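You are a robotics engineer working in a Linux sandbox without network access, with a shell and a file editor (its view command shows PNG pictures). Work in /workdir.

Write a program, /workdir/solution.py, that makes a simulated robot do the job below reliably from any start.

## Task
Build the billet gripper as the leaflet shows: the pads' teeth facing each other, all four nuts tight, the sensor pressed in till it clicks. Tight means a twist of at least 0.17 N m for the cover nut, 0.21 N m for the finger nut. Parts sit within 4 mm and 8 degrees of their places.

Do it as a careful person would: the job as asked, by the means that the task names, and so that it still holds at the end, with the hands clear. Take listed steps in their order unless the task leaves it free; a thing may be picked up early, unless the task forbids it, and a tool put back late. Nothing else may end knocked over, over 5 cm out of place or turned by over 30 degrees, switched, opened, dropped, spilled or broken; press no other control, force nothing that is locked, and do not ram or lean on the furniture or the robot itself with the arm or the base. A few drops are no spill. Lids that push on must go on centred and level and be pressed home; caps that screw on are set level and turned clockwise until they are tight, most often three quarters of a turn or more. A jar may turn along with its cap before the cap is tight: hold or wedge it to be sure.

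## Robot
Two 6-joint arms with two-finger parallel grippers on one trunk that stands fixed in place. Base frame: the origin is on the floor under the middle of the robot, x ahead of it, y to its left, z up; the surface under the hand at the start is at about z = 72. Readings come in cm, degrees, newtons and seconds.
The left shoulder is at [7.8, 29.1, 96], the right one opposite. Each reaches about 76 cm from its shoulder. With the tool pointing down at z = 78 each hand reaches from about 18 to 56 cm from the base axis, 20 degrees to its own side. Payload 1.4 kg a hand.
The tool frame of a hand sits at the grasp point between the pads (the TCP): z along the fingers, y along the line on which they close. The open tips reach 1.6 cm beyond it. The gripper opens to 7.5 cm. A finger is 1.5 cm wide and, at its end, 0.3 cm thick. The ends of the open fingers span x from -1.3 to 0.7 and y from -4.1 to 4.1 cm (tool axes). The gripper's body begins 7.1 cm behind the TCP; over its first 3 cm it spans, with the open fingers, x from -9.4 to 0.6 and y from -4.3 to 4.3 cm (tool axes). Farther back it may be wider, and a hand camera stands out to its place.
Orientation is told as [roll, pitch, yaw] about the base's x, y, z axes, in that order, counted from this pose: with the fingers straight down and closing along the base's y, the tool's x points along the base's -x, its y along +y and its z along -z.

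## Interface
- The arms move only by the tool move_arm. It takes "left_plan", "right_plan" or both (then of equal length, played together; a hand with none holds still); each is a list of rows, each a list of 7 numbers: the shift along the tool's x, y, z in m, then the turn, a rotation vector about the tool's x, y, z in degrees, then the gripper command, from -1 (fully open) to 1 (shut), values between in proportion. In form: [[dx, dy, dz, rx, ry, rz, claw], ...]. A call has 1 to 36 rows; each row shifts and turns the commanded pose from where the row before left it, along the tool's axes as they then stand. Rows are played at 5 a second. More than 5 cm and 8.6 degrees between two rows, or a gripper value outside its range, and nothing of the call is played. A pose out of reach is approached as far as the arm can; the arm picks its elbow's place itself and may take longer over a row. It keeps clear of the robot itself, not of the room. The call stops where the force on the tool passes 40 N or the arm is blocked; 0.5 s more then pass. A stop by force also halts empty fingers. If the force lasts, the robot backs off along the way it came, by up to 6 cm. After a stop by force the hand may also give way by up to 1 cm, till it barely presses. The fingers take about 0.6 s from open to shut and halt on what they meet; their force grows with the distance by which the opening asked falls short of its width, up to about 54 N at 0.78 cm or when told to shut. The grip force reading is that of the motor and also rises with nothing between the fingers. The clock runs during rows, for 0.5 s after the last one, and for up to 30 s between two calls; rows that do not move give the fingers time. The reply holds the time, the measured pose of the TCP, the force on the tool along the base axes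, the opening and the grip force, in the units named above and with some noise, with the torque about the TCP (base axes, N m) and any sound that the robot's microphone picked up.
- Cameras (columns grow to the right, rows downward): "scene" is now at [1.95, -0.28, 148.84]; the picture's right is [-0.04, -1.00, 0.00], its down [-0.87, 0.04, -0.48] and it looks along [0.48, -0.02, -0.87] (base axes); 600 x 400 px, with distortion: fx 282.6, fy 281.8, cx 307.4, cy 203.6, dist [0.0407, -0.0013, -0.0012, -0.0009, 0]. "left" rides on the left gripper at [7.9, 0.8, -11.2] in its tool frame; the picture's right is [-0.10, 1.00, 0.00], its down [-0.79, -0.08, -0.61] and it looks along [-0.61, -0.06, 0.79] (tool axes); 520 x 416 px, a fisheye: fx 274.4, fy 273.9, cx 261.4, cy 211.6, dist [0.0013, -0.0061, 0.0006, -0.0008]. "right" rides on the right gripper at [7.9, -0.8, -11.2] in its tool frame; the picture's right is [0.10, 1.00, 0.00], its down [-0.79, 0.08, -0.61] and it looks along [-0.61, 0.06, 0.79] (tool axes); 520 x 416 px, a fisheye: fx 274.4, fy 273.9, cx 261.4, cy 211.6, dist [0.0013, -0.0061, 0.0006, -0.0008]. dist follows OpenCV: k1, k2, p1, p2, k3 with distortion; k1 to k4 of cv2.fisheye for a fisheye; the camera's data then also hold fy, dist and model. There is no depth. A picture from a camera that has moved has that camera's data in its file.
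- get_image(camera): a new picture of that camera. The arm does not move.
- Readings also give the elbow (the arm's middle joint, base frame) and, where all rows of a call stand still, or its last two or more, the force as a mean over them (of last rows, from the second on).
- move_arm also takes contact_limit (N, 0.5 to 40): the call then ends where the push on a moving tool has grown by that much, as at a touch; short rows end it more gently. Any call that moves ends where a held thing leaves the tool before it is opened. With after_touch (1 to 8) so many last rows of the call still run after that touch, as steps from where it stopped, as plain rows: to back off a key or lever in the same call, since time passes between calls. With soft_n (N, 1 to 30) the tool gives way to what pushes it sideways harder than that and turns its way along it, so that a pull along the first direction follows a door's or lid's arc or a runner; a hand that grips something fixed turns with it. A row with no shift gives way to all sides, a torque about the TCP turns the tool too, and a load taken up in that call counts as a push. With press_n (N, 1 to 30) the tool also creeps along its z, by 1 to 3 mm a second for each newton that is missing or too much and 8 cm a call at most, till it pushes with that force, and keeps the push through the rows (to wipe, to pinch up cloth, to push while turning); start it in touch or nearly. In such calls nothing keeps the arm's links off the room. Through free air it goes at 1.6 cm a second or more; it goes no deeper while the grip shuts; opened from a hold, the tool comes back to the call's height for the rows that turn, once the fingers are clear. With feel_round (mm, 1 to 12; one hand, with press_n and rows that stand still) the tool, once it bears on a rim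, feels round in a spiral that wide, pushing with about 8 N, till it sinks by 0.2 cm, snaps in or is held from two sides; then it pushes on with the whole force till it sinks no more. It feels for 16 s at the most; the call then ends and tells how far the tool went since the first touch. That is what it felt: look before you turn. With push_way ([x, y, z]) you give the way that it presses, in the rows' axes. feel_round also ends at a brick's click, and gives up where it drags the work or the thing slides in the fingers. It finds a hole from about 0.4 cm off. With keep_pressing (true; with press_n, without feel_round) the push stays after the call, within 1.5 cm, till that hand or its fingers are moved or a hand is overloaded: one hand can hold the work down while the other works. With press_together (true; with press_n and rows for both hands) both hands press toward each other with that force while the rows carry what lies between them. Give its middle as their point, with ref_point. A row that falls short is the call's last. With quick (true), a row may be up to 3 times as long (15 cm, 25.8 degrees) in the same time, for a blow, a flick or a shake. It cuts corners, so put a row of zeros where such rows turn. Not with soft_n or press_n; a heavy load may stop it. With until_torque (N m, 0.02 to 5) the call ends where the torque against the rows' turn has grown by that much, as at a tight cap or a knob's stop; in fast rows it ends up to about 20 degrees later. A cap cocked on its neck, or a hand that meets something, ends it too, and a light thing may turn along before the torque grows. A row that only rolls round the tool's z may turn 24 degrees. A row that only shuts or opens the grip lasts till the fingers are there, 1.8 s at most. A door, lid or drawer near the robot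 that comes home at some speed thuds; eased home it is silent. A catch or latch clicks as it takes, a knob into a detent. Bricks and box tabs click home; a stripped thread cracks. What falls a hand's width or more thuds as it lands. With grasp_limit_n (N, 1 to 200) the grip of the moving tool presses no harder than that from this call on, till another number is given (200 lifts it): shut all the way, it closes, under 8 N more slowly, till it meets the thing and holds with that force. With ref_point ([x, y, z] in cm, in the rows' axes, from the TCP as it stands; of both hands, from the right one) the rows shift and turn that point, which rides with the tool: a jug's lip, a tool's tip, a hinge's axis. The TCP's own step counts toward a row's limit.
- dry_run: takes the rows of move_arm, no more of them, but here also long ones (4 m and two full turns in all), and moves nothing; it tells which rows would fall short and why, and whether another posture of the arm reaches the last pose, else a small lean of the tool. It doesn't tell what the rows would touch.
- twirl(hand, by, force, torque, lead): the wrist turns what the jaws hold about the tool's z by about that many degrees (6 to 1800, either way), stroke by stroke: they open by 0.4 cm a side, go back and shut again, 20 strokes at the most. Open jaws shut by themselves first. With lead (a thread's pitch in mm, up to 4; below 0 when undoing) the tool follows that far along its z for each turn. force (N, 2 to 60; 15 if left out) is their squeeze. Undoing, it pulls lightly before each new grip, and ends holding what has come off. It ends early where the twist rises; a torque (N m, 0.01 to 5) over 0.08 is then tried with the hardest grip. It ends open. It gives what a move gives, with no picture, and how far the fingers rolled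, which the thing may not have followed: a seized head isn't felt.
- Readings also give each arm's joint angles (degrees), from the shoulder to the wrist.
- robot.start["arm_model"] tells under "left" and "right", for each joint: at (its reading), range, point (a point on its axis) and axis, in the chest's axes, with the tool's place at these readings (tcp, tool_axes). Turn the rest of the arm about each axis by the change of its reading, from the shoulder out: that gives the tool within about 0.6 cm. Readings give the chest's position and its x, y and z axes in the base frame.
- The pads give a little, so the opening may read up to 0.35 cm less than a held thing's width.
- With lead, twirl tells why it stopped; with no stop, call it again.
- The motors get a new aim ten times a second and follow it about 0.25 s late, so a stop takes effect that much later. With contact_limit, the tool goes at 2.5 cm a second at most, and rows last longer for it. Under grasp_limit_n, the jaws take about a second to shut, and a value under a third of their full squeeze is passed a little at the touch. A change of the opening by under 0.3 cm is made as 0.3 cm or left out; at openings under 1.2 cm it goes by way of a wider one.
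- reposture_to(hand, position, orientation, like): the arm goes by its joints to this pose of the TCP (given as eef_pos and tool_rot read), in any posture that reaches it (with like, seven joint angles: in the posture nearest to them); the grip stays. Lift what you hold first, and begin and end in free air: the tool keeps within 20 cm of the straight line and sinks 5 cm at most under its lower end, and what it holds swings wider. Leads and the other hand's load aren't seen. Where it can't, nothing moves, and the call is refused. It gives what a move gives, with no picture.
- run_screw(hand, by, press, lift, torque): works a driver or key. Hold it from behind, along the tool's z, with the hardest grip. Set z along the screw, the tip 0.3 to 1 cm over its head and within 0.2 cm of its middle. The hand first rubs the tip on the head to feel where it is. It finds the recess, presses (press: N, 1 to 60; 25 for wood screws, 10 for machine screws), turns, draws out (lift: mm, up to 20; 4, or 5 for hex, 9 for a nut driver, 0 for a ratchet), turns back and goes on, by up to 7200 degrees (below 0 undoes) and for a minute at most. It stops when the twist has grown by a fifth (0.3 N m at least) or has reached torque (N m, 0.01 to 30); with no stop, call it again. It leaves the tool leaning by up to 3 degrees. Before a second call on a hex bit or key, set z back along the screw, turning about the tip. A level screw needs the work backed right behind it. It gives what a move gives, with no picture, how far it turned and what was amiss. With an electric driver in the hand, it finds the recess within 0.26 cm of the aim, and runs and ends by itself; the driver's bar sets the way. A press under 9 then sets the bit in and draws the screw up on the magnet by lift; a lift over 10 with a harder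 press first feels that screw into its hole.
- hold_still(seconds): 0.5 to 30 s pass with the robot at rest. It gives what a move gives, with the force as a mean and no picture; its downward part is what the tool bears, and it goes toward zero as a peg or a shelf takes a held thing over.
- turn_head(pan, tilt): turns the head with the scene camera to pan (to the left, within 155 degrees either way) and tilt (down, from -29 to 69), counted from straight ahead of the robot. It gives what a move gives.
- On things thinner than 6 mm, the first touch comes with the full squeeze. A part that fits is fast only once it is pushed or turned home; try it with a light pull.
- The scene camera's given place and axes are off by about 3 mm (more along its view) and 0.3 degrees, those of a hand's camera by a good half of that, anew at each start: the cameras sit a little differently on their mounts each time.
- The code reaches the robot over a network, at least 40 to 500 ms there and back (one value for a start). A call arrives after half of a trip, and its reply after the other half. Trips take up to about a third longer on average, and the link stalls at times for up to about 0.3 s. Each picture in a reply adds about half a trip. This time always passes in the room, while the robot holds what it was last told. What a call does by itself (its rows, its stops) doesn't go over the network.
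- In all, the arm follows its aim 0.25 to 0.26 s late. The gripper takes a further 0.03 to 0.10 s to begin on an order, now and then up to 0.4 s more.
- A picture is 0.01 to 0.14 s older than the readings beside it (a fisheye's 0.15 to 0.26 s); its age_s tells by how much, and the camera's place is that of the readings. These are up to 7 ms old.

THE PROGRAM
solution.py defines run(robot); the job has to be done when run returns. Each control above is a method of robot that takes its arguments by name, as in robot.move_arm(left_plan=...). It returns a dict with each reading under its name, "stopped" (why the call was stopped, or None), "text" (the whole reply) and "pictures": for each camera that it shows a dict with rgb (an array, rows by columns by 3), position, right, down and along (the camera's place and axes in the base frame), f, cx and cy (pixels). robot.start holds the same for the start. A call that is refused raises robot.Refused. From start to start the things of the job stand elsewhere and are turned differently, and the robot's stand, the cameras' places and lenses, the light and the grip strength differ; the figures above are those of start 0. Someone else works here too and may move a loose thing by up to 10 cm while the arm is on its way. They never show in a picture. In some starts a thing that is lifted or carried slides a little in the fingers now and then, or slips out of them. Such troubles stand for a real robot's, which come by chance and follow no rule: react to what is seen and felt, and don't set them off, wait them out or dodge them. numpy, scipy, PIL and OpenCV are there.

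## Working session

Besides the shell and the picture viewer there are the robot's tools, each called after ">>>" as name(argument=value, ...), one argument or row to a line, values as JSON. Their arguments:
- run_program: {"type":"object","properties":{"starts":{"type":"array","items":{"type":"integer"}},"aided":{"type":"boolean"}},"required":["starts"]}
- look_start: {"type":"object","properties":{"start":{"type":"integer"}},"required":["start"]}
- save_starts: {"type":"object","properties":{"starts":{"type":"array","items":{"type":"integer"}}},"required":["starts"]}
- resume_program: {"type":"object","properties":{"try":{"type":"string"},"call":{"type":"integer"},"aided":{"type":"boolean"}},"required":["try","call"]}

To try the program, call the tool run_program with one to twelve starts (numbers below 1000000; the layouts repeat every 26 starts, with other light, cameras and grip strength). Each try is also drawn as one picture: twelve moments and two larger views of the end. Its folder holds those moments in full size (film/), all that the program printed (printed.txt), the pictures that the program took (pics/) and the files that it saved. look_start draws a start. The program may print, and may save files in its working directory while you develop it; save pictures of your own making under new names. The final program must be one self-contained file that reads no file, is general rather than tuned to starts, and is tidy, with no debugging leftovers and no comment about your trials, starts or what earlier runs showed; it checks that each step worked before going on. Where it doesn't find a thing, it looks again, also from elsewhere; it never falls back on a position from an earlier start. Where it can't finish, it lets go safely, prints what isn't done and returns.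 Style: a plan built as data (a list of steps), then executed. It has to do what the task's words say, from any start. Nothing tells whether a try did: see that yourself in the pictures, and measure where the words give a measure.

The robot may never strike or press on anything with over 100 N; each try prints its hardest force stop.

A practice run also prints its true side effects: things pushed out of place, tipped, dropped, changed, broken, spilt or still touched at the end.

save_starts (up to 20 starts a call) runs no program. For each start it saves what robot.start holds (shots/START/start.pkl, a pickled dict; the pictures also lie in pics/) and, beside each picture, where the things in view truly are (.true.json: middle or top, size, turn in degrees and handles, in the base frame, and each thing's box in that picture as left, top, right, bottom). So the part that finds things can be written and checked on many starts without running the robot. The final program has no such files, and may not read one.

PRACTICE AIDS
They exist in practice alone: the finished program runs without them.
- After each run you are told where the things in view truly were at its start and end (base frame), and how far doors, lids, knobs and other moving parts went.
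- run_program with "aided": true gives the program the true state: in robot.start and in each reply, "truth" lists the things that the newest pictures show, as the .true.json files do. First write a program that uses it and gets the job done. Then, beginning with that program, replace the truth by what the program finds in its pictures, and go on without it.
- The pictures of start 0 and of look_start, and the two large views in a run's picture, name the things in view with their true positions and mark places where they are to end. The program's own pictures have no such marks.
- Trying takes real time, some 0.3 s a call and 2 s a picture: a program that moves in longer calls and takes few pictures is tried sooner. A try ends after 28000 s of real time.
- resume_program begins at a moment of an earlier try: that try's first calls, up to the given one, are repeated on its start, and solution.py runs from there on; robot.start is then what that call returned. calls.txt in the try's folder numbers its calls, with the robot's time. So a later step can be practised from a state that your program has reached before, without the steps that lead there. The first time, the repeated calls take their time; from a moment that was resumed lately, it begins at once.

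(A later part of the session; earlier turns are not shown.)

>>> run_program(
  starts=[30,31,32,33,34,35,36,37,38,39],
)

```text
start 30: the program ran to its end; ended at 2224 s after 1299 calls; force stops 0; side effects: none; picture: runs/058_start30/film.png
truly, at the start (base frame, cm): wedge piston middle [55.6, 17.0, 75.4], turned 119.0 degrees; cover plate middle [46.5, 26.2, 72.5], turned -169.0 degrees; jaw slider middle [45.8, -26.8, 74.8], turned -134.0 degrees; gripper finger middle [66.8, 14.0, 72.8], turned -170.0 degrees; toothed pad middle [44.3, -10.5, 72.8], turned 154.0 degrees; jaw slider middle [43.1, -47.5, 74.8], turned -37.0 degrees; gripper finger middle [33.8, -9.3, 72.8], turned 7.0 degrees; toothed pad middle [71.8, -29.8, 72.8], turned -163.0 degrees; cover nut middle [39.3, -4.8, 72.7], turned 33.0 degrees; finger nut middle [33.1, -21.4, 72.7], turned -70.0 degrees; cover nut middle [54.3, -25.2, 72.7], turned 147.0 degrees; finger nut middle [67.0, -14.5, 72.7], turned -124.0 degrees; jaw sensor middle [39.0, -29.0, 72.8], turned 84.0 degrees
truly, at the end (base frame, cm): wedge piston middle [55.8, -5.9, 78.2], turned 103.0 degrees; cover plate middle [55.8, -5.9, 79.1], turned -90.0 degrees; jaw slider middle [55.8, -2.0, 79.4], turned -89.0 degrees; gripper finger middle [51.8, -2.0, 80.4], turned -89.0 degrees; toothed pad middle [48.1, -9.5, 80.9], turned 89.0 degrees; jaw slider middle [55.8, -10.0, 79.4], turned -91.0 degrees; gripper finger middle [51.8, -10.0, 80.4], turned -91.0 degrees; toothed pad middle [48.1, -2.5, 80.9], turned -92.0 degrees; cover nut middle [55.8, 2.6, 80.3], turned 54.0 degrees; finger nut middle [55.7, -2.0, 81.9], turned -76.0 degrees; cover nut middle [55.8, -14.6, 80.3], turned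 164.0 degrees; finger nut middle [55.7, -10.0, 81.9], turned -136.0 degrees; jaw sensor middle [51.7, -14.2, 78.8], turned 104.0 degrees; short billet middle [44.8, -62.5, 73.6], turned -87.0 degrees; short billet middle [44.8, -71.0, 73.6], turned -94.0 degrees; short billet middle [57.8, -62.5, 73.6], turned 88.0 degrees
Done: piston.
Done: left slider.
Done: right slider.
Done: cover.
Done: left cover nut.
Done: right cover nut.
Done: left finger.
Done: right finger.
Trouble: the jaws miss the left finger nut.
Done: left finger nut.
Done: right finger nut.
Done: left pad.
Done: right pad.
Done: sensor.

start 31: the program ran to its end; ended at 2237 s after 1210 calls; force stops 0; side effects: none; picture: runs/058_start31/film.png
truly, at the start (base frame, cm): wedge piston middle [44.1, 23.0, 75.4], turned -108.0 degrees; cover plate middle [58.5, 39.3, 72.5], turned 75.0 degrees; jaw slider middle [39.7, 6.8, 74.8], turned -98.0 degrees; gripper finger middle [45.5, 36.7, 72.8], turned -114.0 degrees; toothed pad middle [42.0, -2.3, 72.8], turned -177.0 degrees; jaw slider middle [70.3, -15.4, 74.8], turned -15.0 degrees; gripper finger middle [35.0, 40.4, 72.8], turned -173.0 degrees; toothed pad middle [41.6, -27.0, 72.8], turned -25.0 degrees; cover nut middle [36.0, 21.4, 72.7], turned -93.0 degrees; finger nut middle [63.2, -4.0, 72.7], turned -171.0 degrees; cover nut middle [47.5, -28.0, 72.7], turned 21.0 degrees; finger nut middle [38.0, -14.9, 72.7], turned -60.0 degrees; jaw sensor middle [45.9, 6.4, 72.8], turned -135.0 degrees; short billet middle [44.8, -42.5, 73.6], turned -87.0 degrees; short billet middle [44.8, -51.0, 73.6], turned -94.0 degrees; short billet middle [57.8, -42.5, 73.6], turned 88.0 degrees
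truly, at the end (base frame, cm): wedge piston middle [55.9, 14.0, 78.2], turned -112.0 degrees; cover plate middle [55.9, 14.0, 79.1], turned -90.0 degrees; jaw slider middle [55.8, 17.8, 79.4], turned -89.0 degrees; gripper finger middle [51.8, 18.0, 80.4], turned -93.0 degrees; toothed pad middle [48.1, 17.8, 80.9], turned -94.0 degrees; jaw slider middle [55.8, 10.0, 79.4], turned 90.0 degrees; gripper finger middle [51.9, 9.9, 80.4], turned -90.0 degrees; toothed pad middle [48.1, 10.4, 80.9], turned 90.0 degrees; cover nut middle [55.8, 22.6, 80.3], turned -73.0 degrees; finger nut middle [55.7, 10.0, 81.9], turned 164.0 degrees; cover nut middle [55.8, 5.4, 80.3], turned 33.0 degrees; finger nut middle [55.7, 17.8, 81.9], turned 2.0 degrees; jaw sensor middle [51.7, 5.8, 78.8], turned 103.0 degrees; short billet middle [44.8, -51.0, 73.6], turned -94.0 degrees; short billet middle [44.8, -42.5, 73.6], turned -87.0 degrees; short billet middle [57.8, -51.0, 73.6], turned -92.0 degrees
Done: piston.
Done: left slider.
Done: right slider.
Done: cover.
Done: left cover nut.
Done: right cover nut.
Done: left finger.
Done: right finger.
Done: left finger nut.
Done: right finger nut.
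Done: left pad.
Done: right pad.
Done: sensor.

start 32: the program ran to its end; ended at 1059 s after 598 calls; force stops 0; side effects: none; picture: runs/058_start32/film.png
truly, at the start (base frame, cm): wedge piston middle [29.7, 28.1, 75.4], turned -68.0 degrees; cover plate middle [55.7, 34.0, 72.5], turned 0.0 degrees; jaw slider middle [64.3, 2.8, 74.8], turned 179.0 degrees; gripper finger middle [37.4, 46.5, 72.8], turned -103.0 degrees; toothed pad middle [57.2, -10.6, 72.8], turned 14.0 degrees; jaw slider middle [38.2, -23.3, 74.8], turned 104.0 degrees; gripper finger middle [40.0, 21.6, 72.8], turned 168.0 degrees; toothed pad middle [53.9, -17.3, 72.8], turned 80.0 degrees; cover nut middle [38.8, -13.4, 72.7], turned -64.0 degrees; finger nut middle [29.0, 16.9, 72.7], turned -70.0 degrees; cover nut middle [60.7, -26.9, 72.7], turned 1.0 degrees; finger nut middle [35.4, -5.3, 72.7], turned -33.0 degrees; jaw sensor middle [75.6, -15.6, 72.8], turned -17.0 degrees; short billet middle [39.8, -47.5, 73.6], turned -87.0 degrees; short billet middle [39.8, -56.0, 73.6], turned -94.0 degrees; short billet middle [52.8, -47.5, 73.6], turned 88.0 degrees
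truly, at the end (base frame, cm): wedge piston middle [50.8, 8.9, 78.2], turned -56.0 degrees; cover plate middle [50.9, 9.0, 79.1], turned -90.0 degrees; jaw slider middle [50.8, 5.1, 79.4], turned -90.0 degrees; gripper finger middle [37.4, 46.5, 72.8], turned -103.0 degrees; toothed pad middle [57.2, -10.6, 72.8], turned 14.0 degrees; jaw slider middle [50.8, 13.0, 79.4], turned 90.0 degrees; gripper finger middle [40.0, 21.6, 72.8], turned 168.0 degrees; toothed pad middle [53.9, -17.3, 72.8], turned 80.0 degrees; cover nut middle [50.8, 17.6, 80.3], turned 11.0 degrees; finger nut middle [29.0, 16.9, 72.7], turned -70.0 degrees; cover nut middle [58.4, -16.3, 73.2], turned 7.0 degrees; finger nut middle [35.4, -5.3, 72.7], turned -33.0 degrees; jaw sensor middle [75.6, -15.6, 72.8], turned -17.0 degrees; short billet middle [39.8, -56.0, 73.6], turned -94.0 degrees; short billet middle [39.8, -47.5, 73.6], turned -87.0 degrees; short billet middle [52.8, -56.0, 73.6], turned -92.0 degrees
Done: piston.
Done: left slider.
Done: right slider.
Done: cover.
Trouble: the left hand was stopped: stopped in row 7 (left hand): the held thing left the tool; the commanded pose is now the measured one.
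Done: left cover nut.
Trouble: the right hand was stopped on its way: stopped in row 11 (right hand): the held thing left the tool; the commanded pose is now the measured one.
Trouble: the cover nut could not be picked up.
Trouble: the cover nut could not be picked up.
Trouble: the cover nut could not be picked up.
Trouble: the cover nut could not be picked up.
Trouble: the cover nut could not be picked up.
Not done: right cover nut, left finger, right finger, left finger nut, right finger nut, left pad, right pad, sensor (gave up after 6 tries).

start 33: the program ran to its end; ended at 2389 s after 688 calls; force stops 0; side effects: bg slider0 is still touched; picture: runs/058_start33/film.png
truly, at the start (base frame, cm): wedge piston middle [58.7, 17.6, 75.4], turned 70.0 degrees; cover plate middle [66.2, 28.8, 72.5], turned 7.0 degrees; jaw slider middle [28.7, -2.4, 74.8], turned -13.0 degrees; gripper finger middle [32.7, 32.0, 72.8], turned -15.0 degrees; toothed pad middle [64.1, -7.2, 72.8], turned -105.0 degrees; jaw slider middle [37.2, -30.6, 74.8], turned 157.0 degrees; gripper finger middle [39.1, -8.0, 72.8], turned 33.0 degrees; toothed pad middle [59.5, -18.4, 72.8], turned -101.0 degrees; cover nut middle [44.5, -16.7, 72.7], turned 113.0 degrees; finger nut middle [33.4, -37.0, 72.7], turned 146.0 degrees; cover nut middle [51.8, -16.9, 72.7], turned -15.0 degrees; finger nut middle [52.5, -28.8, 72.7], turned -169.0 degrees; jaw sensor middle [37.9, -23.3, 72.8], turned -143.0 degrees
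truly, at the end (base frame, cm): wedge piston middle [50.9, -1.0, 78.2], turned 54.0 degrees; cover plate middle [62.9, 29.7, 72.5], turned 0.0 degrees; gripper finger middle [32.7, 32.0, 72.8], turned -15.0 degrees; toothed pad middle [64.1, -7.2, 72.8], turned -105.0 degrees; jaw slider middle [50.8, 2.9, 79.4], turned 90.0 degrees; gripper finger middle [39.1, -8.0, 72.8], turned 33.0 degrees; toothed pad middle [59.5, -18.4, 72.8], turned -101.0 degrees; cover nut middle [44.5, -16.7, 72.7], turned 113.0 degrees; finger nut middle [33.4, -37.0, 72.7], turned 146.0 degrees; cover nut middle [51.8, -16.9, 72.7], turned -15.0 degrees; finger nut middle [52.5, -28.8, 72.7], turned -169.0 degrees; jaw sensor middle [37.9, -23.3, 72.8], turned -143.0 degrees; short billet middle [39.8, -57.5, 73.6], turned -87.0 degrees; short billet middle [39.8, -66.0, 73.6], turned -94.0 degrees; short billet middle [52.8, -57.5, 73.6], turned 88.0 degrees; short billet middle [52.8, -66.0, 73.6], turned -92.0 degrees
Done: piston.
Trouble: the left hand was stopped on its way: stopped in row 10 (left hand): the held thing left the tool; the commanded pose is now the measured one.
Done: left slider.
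Trouble: the slider could not be picked up.
Trouble: no slider is within reach.
Trouble: the slider could not be picked up.
Trouble: the slider could not be picked up.
Trouble: the slider could not be picked up.
Trouble: the slider could not be picked up.
Not done: right slider, cover, left cover nut, right cover nut, left finger, right finger, left finger nut, right finger nut, left pad, right pad, sensor (gave up after 6 tries).

start 34: the program ran to its end; ended at 2033 s after 1082 calls; force stops 0; side effects: none; picture: runs/058_start34/film.png
truly, at the start (base frame, cm): wedge piston middle [44.9, 16.3, 75.4], turned -136.0 degrees; cover plate middle [60.7, 52.6, 72.5], turned -89.0 degrees; jaw slider middle [61.9, -15.4, 74.8], turned 58.0 degrees; gripper finger middle [50.7, 50.2, 72.8], turned 13.0 degrees; toothed pad middle [43.2, 0.3, 72.8], turned -119.0 degrees; jaw slider middle [62.6, -22.0, 74.8], turned -148.0 degrees; gripper finger middle [42.8, 34.2, 72.8], turned -165.0 degrees; toothed pad middle [55.3, -12.4, 72.8], turned 29.0 degrees; cover nut middle [68.2, -1.4, 72.7], turned -164.0 degrees; finger nut middle [36.4, -6.8, 72.7], turned 14.0 degrees; cover nut middle [66.6, 22.7, 72.7], turned 149.0 degrees; finger nut middle [46.3, -14.5, 72.7], turned -152.0 degrees; jaw sensor middle [37.6, -16.9, 72.8], turned 50.0 degrees; short billet middle [44.8, -42.5, 73.6], turned -87.0 degrees; short billet middle [44.8, -51.0, 73.6], turned -94.0 degrees; short billet middle [57.8, -42.5, 73.6], turned 88.0 degrees
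truly, at the end (base frame, cm): wedge piston middle [55.8, 14.0, 78.2], turned -130.0 degrees; cover plate middle [55.8, 14.0, 79.1], turned -90.0 degrees; gripper finger middle [51.8, 10.0, 80.4], turned -91.0 degrees; toothed pad middle [48.1, 17.5, 80.9], turned -92.0 degrees; jaw slider middle [55.8, 18.0, 79.4], turned -89.0 degrees; gripper finger middle [51.8, 17.9, 80.4], turned -89.0 degrees; toothed pad middle [48.1, 10.4, 80.9], turned 89.0 degrees; cover nut middle [55.8, 5.4, 80.3], turned -165.0 degrees; finger nut middle [55.7, 18.0, 81.9], turned 62.0 degrees; cover nut middle [55.8, 22.6, 80.3], turned 158.0 degrees; finger nut middle [55.7, 10.0, 81.9], turned -122.0 degrees; jaw sensor middle [51.7, 5.8, 78.8], turned 107.0 degrees; short billet middle [44.8, -51.0, 73.6], turned -94.0 degrees; short billet middle [44.8, -42.5, 73.6], turned -87.0 degrees; short billet middle [57.8, -51.0, 73.6], turned -92.0 degrees
Done: piston.
Done: left slider.
Done: right slider.
Done: cover.
Done: left cover nut.
Done: right cover nut.
Done: left finger.
Done: right finger.
Done: left finger nut.
Done: right finger nut.
Done: left pad.
Done: right pad.
Done: sensor.

start 35: the program ran to its end; ended at 2078 s after 1177 calls; force stops 0; side effects: none; picture: runs/058_start35/film.png
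truly, at the start (base frame, cm): wedge piston middle [46.3, 12.5, 75.4], turned -45.0 degrees; cover plate middle [50.4, 42.4, 72.5], turned 39.0 degrees; jaw slider middle [67.0, 10.4, 74.8], turned -88.0 degrees; gripper finger middle [65.9, 37.6, 72.8], turned 170.0 degrees; toothed pad middle [40.6, -12.5, 72.8], turned 139.0 degrees; jaw slider middle [67.2, -2.3, 74.8], turned -53.0 degrees; gripper finger middle [43.9, 22.7, 72.8], turned 33.0 degrees; toothed pad middle [36.6, -0.6, 72.8], turned -25.0 degrees; cover nut middle [37.4, -26.8, 72.7], turned -143.0 degrees; finger nut middle [45.6, -3.6, 72.7], turned 130.0 degrees; cover nut middle [40.5, 9.0, 72.7], turned -101.0 degrees; finger nut middle [58.4, -22.6, 72.7], turned 84.0 degrees; jaw sensor middle [50.6, -20.2, 72.8], turned 29.0 degrees; short billet middle [44.8, -52.5, 73.6], turned -87.0 degrees; short billet middle [44.8, -61.0, 73.6], turned -94.0 degrees; short billet middle [57.8, -52.5, 73.6], turned 88.0 degrees
truly, at the end (base frame, cm): wedge piston middle [55.8, 4.0, 78.2], turned -51.0 degrees; cover plate middle [55.9, 4.0, 79.1], turned -90.0 degrees; jaw slider middle [55.8, 0.0, 79.4], turned -90.0 degrees; gripper finger middle [51.8, -0.1, 80.4], turned -90.0 degrees; toothed pad middle [48.2, 0.3, 80.9], turned 89.0 degrees; jaw slider middle [55.8, 8.0, 79.4], turned -91.0 degrees; gripper finger middle [51.9, 8.0, 80.4], turned -91.0 degrees; toothed pad middle [48.1, 7.7, 80.9], turned -92.0 degrees; cover nut middle [55.8, -4.6, 80.3], turned -128.0 degrees; finger nut middle [55.7, 8.0, 81.9], turned 119.0 degrees; cover nut middle [55.8, 12.6, 80.3], turned -83.0 degrees; finger nut middle [55.7, 0.0, 81.9], turned 95.0 degrees; jaw sensor middle [51.7, -4.2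, 78.8], turned 106.0 degrees; short billet middle [44.8, -52.5, 73.6], turned -87.0 degrees; short billet middle [44.8, -61.0, 73.6], turned -94.0 degrees; short billet middle [57.8, -52.5, 73.6], turned 88.0 degrees
Done: piston.
Done: left slider.
Done: right slider.
Done: cover.
Done: left cover nut.
Done: right cover nut.
Done: left finger.
Done: right finger.
Done: left finger nut.
Done: right finger nut.
Done: left pad.
Done: right pad.
Done: sensor.

start 36: the program ran to its end; ended at 2046 s after 932 calls; force stops 0; side effects: none; picture: runs/058_start36/film.png
truly, at the start (base frame, cm): wedge piston middle [60.6, -38.4, 75.4], turned 41.0 degrees; cover plate middle [74.1, -22.0, 72.5], turned -20.0 degrees; jaw slider middle [42.2, -60.9, 74.8], turned 66.0 degrees; gripper finger middle [57.6, -6.9, 72.8], turned 87.0 degrees; toothed pad middle [15.9, -49.2, 72.8], turned 105.0 degrees; jaw slider middle [29.4, -50.7, 74.8], turned -46.0 degrees; gripper finger middle [53.7, -20.4, 72.8], turned -122.0 degrees; toothed pad middle [55.4, -50.1, 72.8], turned -52.0 degrees; cover nut middle [37.9, -55.0, 72.7], turned -150.0 degrees; finger nut middle [33.4, -22.6, 72.7], turned 18.0 degrees; cover nut middle [30.8, -34.7, 72.7], turned 82.0 degrees; finger nut middle [6.9, -62.4, 72.7], turned 44.0 degrees; jaw sensor middle [50.5, -54.6, 72.8], turned 53.0 degrees; short billet middle [-1.9, -72.3, 73.6], turned -132.0 degrees; short billet middle [7.3, -81.5, 73.6], turned 43.0 degrees; short billet middle [-7.9, -78.3, 73.6], turned -139.0 degrees
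truly, at the end (base frame, cm): wedge piston middle [45.8, -40.1, 78.2], turned 36.0 degrees; cover plate middle [45.9, -40.1, 79.1], turned 45.0 degrees; jaw slider middle [48.6, -37.4, 79.4], turned 45.0 degrees; gripper finger middle [40.2, -40.2, 80.4], turned -136.0 degrees; toothed pad middle [38.0, -37.3, 80.9], turned 43.0 degrees; gripper finger middle [45.8, -34.6, 80.4], turned -135.0 degrees; toothed pad middle [42.9, -32.2, 80.9], turned -138.0 degrees; cover nut middle [51.9, -34.1, 80.3], turned -56.0 degrees; finger nut middle [48.5, -37.3, 81.9], turned 61.0 degrees; cover nut middle [39.7, -46.2, 80.3], turned 132.0 degrees; finger nut middle [42.9, -43.0, 81.9], turned 177.0 degrees; jaw sensor middle [37.1, -43.1, 78.8], turned 59.0 degrees; short billet middle [-1.9, -72.3, 73.6], turned -132.0 degrees; short billet middle [7.3, -81.5, 73.6], turned 43.0 degrees
Done: piston.
Done: left slider.
Done: right slider.
Done: cover.
Done: left cover nut.
Done: right cover nut.
Done: left finger.
Done: right finger.
Done: left finger nut.
Done: right finger nut.
Done: left pad.
Done: right pad.
Done: sensor.

start 37: the program ran to its end; ended at 2155 s after 1066 calls; force stops 0; side effects: none; picture: runs/058_start37/film.png
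truly, at the start (base frame, cm): wedge piston middle [36.9, -14.4, 75.4], turned -85.0 degrees; cover plate middle [64.2, 20.9, 72.5], turned 34.0 degrees; jaw slider middle [40.1, -21.3, 74.8], turned -37.0 degrees; gripper finger middle [44.1, 32.6, 72.8], turned 129.0 degrees; toothed pad middle [33.0, -1.4, 72.8], turned 18.0 degrees; jaw slider middle [49.7, -29.7, 74.8], turned 136.0 degrees; gripper finger middle [45.9, 18.1, 72.8], turned 129.0 degrees; toothed pad middle [41.6, -48.2, 72.8], turned -134.0 degrees; cover nut middle [40.3, 1.5, 72.7], turned 42.0 degrees; finger nut middle [40.7, -31.1, 72.7], turned -177.0 degrees; cover nut middle [33.9, -26.7, 72.7], turned 84.0 degrees; finger nut middle [58.9, -46.9, 72.7], turned -23.0 degrees; jaw sensor middle [32.6, -35.2, 72.8], turned 156.0 degrees
truly, at the end (base frame, cm): cover plate middle [50.8, -5.9, 79.1], turned -90.0 degrees; jaw slider middle [50.8, -2.2, 79.4], turned -91.0 degrees; gripper finger middle [46.8, -2.1, 80.4], turned -91.0 degrees; toothed pad middle [43.1, -9.6, 80.9], turned 89.0 degrees; gripper finger middle [46.8, -10.0, 80.4], turned -89.0 degrees; toothed pad middle [43.1, -2.5, 80.9], turned -92.0 degrees; cover nut middle [50.8, 2.6, 80.3], turned 57.0 degrees; finger nut middle [50.7, -2.2, 81.9], turned -136.0 degrees; cover nut middle [50.8, -14.6, 80.3], turned 139.0 degrees; finger nut middle [50.7, -9.9, 81.9], turned 40.0 degrees; jaw sensor middle [46.7, -14.2, 78.8], turned 105.0 degrees; short billet middle [39.8, -62.5, 73.6], turned -87.0 degrees; short billet middle [39.8, -71.0, 73.6], turned -94.0 degrees; short billet middle [52.8, -62.5, 73.6], turned 88.0 degrees; short billet middle [52.8, -71.0, 73.6], turned -92.0 degrees
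Done: piston.
Done: left slider.
Done: right slider.
Done: cover.
Done: left cover nut.
Done: right cover nut.
Done: left finger.
Done: right finger.
Done: left finger nut.
Done: right finger nut.
Done: left pad.
Done: right pad.
Done: sensor.

start 38: the program ran to its end; ended at 2252 s after 1173 calls; force stops 0; side effects: none; picture: runs/058_start38/film.png
truly, at the start (base frame, cm): wedge piston middle [28.1, 20.4, 75.4], turned -90.0 degrees; cover plate middle [58.9, 36.3, 72.5], turned -118.0 degrees; jaw slider middle [30.2, -3.4, 74.8], turned 121.0 degrees; gripper finger middle [30.6, 35.5, 72.8], turned -143.0 degrees; toothed pad middle [34.9, 4.6, 72.8], turned -30.0 degrees; jaw slider middle [40.6, -33.2, 74.8], turned 178.0 degrees; gripper finger middle [42.4, 33.5, 72.8], turned 96.0 degrees; toothed pad middle [34.4, -16.1, 72.8], turned 20.0 degrees; cover nut middle [62.7, -1.3, 72.7], turned 81.0 degrees; finger nut middle [37.8, 13.8, 72.7], turned 166.0 degrees; cover nut middle [52.3, -16.7, 72.7], turned -122.0 degrees; finger nut middle [58.9, -11.1, 72.7], turned 164.0 degrees; jaw sensor middle [73.4, -26.0, 72.8], turned 46.0 degrees; short billet middle [39.8, -47.5, 73.6], turned -87.0 degrees; short billet middle [39.8, -56.0, 73.6], turned -94.0 degrees; short billet middle [52.8, -47.5, 73.6], turned 88.0 degrees
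truly, at the end (base frame, cm): wedge piston middle [50.8, 9.0, 78.2], turned -65.0 degrees; cover plate middle [50.8, 9.1, 79.1], turned 90.0 degrees; jaw slider middle [50.8, 13.0, 79.4], turned -91.0 degrees; gripper finger middle [46.8, 13.0, 80.4], turned -90.0 degrees; toothed pad middle [43.1, 12.7, 80.9], turned -91.0 degrees; jaw slider middle [50.8, 4.9, 79.4], turned -90.0 degrees; gripper finger middle [46.8, 5.1, 80.4], turned -92.0 degrees; toothed pad middle [43.2, 5.6, 80.9], turned 87.0 degrees; cover nut middle [50.8, 0.4, 80.3], turned 78.0 degrees; finger nut middle [50.7, 13.0, 81.9], turned -175.0 degrees; cover nut middle [50.8, 17.6, 80.3], turned -101.0 degrees; finger nut middle [50.7, 4.9, 81.9], turned -174.0 degrees; jaw sensor middle [46.7, 0.8, 78.8], turned 121.0 degrees; short billet middle [39.8, -56.0, 73.6], turned -94.0 degrees; short billet middle [39.8, -47.5, 73.6], turned -87.0 degrees; short billet middle [52.8, -56.0, 73.6], turned -92.0 degrees
Done: piston.
Done: left slider.
Done: right slider.
Done: cover.
Done: left cover nut.
Done: right cover nut.
Done: left finger.
Done: right finger.
Done: left finger nut.
Done: right finger nut.
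Done: left pad.
Done: right pad.
Trouble: the right hand does not get down to its place.
Done: sensor.

start 39: the program ran to its end; ended at 2227 s after 1042 calls; force stops 0; side effects: none; picture: runs/058_start39/film.png
truly, at the start (base frame, cm): wedge piston middle [43.7, 28.4, 75.4], turned -3.0 degrees; cover plate middle [48.7, 50.3, 72.5], turned -65.0 degrees; jaw slider middle [57.4, -14.0, 74.8], turned 21.0 degrees; gripper finger middle [35.1, 12.5, 72.8], turned 73.0 degrees; toothed pad middle [34.7, -11.3, 72.8], turned -45.0 degrees; jaw slider middle [62.1, -26.2, 74.8], turned 46.0 degrees; gripper finger middle [36.7, 35.2, 72.8], turned 164.0 degrees; toothed pad middle [40.3, -18.6, 72.8], turned -34.0 degrees; cover nut middle [38.1, -29.4, 72.7], turned 89.0 degrees; finger nut middle [38.4, -4.3, 72.7], turned -40.0 degrees; cover nut middle [28.0, -20.2, 72.7], turned -166.0 degrees; finger nut middle [29.5, -25.8, 72.7], turned 69.0 degrees; jaw sensor middle [45.7, -4.3, 72.8], turned 3.0 degrees
truly, at the end (base frame, cm): wedge piston middle [50.7, 14.1, 78.2], turned -18.0 degrees; cover plate middle [50.8, 14.0, 79.1], turned 90.0 degrees; jaw slider middle [50.8, 18.0, 79.4], turned 91.0 degrees; gripper finger middle [46.8, 10.1, 80.4], turned -89.0 degrees; toothed pad middle [43.1, 17.5, 80.9], turned -92.0 degrees; jaw slider middle [50.8, 10.2, 79.4], turned 91.0 degrees; gripper finger middle [46.8, 17.9, 80.4], turned -89.0 degrees; toothed pad middle [43.1, 10.4, 80.9], turned 89.0 degrees; cover nut middle [50.8, 5.4, 80.3], turned 107.0 degrees; finger nut middle [50.7, 18.0, 81.9], turned 48.0 degrees; cover nut middle [50.8, 22.6, 80.3], turned -93.0 degrees; finger nut middle [50.7, 10.2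, 81.9], turned 120.0 degrees; jaw sensor middle [46.7, 5.8, 78.8], turned 105.0 degrees; short billet middle [39.8, -51.0, 73.6], turned -94.0 degrees; short billet middle [39.8, -42.5, 73.6], turned -87.0 degrees; short billet middle [52.8, -51.0, 73.6], turned -92.0 degrees
Done: piston.
Done: left slider.
Done: right slider.
Done: cover.
Done: left cover nut.
Done: right cover nut.
Done: left finger.
Done: right finger.
Done: left finger nut.
Done: right finger nut.
Done: left pad.
Done: right pad.
Done: sensor.
```

```bash
cd /workdir; ls; ls runs | tail -12; ls runs/058_start32 runs/058_start33 | head -40; cat runs/058_start32/printed.txt | tail -30; cat runs/058_start33/printed.txt | tail -30
```

```text
H.pkl
__pycache__
a1.pkl
a1.py
a10.py
a11.py
a12.py
a13.py
a14.py
a15.py
a16.py
a17.py
a18.py
a19.py
a2.py
a20.py
a21.py
a22.py
a3.py
a4.py
a5.py
a6.py
a7.py
a8.py
a9.py
ba.py
ba0.py
build.sh
camT.pkl
chk.py
dev.py
devsol.py
dry.pkl
ds.py
e1.py
ed.py
final.py
geo.py
hT.pkl
hT1.0.pkl
hT1.3.pkl
hT1.5.pkl
hT1.8.pkl
hT2.2.pkl
hf.pkl
kin.py
main.py
mksol.py
models.py
mont.py
mot.py
o1.txt
o2.txt
pic.py
pics
plot.py
rf.py
runs
sets.pkl
shots
solution.py
src
src_037
src_041
src_045
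src_046
src_053
src_058
start0
t1.py
t10.py
t11.py
t12.py
t13.py
t14.py
t15.py
t16.py
t17.py
t18.py
t19.py
t2.py
t20.py
t21.py
t22.py
t23.py
t24.py
t25.py
t26.py
t27.py
t3.py
t4.py
t5.py
t6.py
t7.py
t8.py
t9.py
tr.py
v
v.png
vis.py
056_start29
057_start15
058_start30
058_start31
058_start32
058_start33
058_start34
058_start35
058_start36
058_start37
058_start38
058_start39
runs/058_start32:
calls.txt
film
film.png
pics
printed.txt
solution.py

runs/058_start33:
calls.txt
film
film.png
pics
printed.txt
solution.py
Done: piston.
Done: left slider.
Done: right slider.
Done: cover.
Trouble: the left hand was stopped: stopped in row 7 (left hand): the held thing left the tool; the commanded pose is now the measured one.
Done: left cover nut.
Trouble: the right hand was stopped on its way: stopped in row 11 (right hand): the held thing left the tool; the commanded pose is now the measured one.
Trouble: the cover nut could not be picked up.
Trouble: the cover nut could not be picked up.
Trouble: the cover nut could not be picked up.
Trouble: the cover nut could not be picked up.
Trouble: the cover nut could not be picked up.
Not done: right cover nut, left finger, right finger, left finger nut, right finger nut, left pad, right pad, sensor (gave up after 6 tries).
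Done: piston.
Trouble: the left hand was stopped on its way: stopped in row 10 (left hand): the held thing left the tool; the commanded pose is now the measured one.
Done: left slider.
Trouble: the slider could not be picked up.
Trouble: no slider is within reach.
Trouble: the slider could not be picked up.
Trouble: the slider could not be picked up.
Trouble: the slider could not be picked up.
Trouble: the slider could not be picked up.
Not done: right slider, cover, left cover nut, right cover nut, left finger, right finger, left finger nut, right finger nut, left pad, right pad, sensor (gave up after 6 tries).
```

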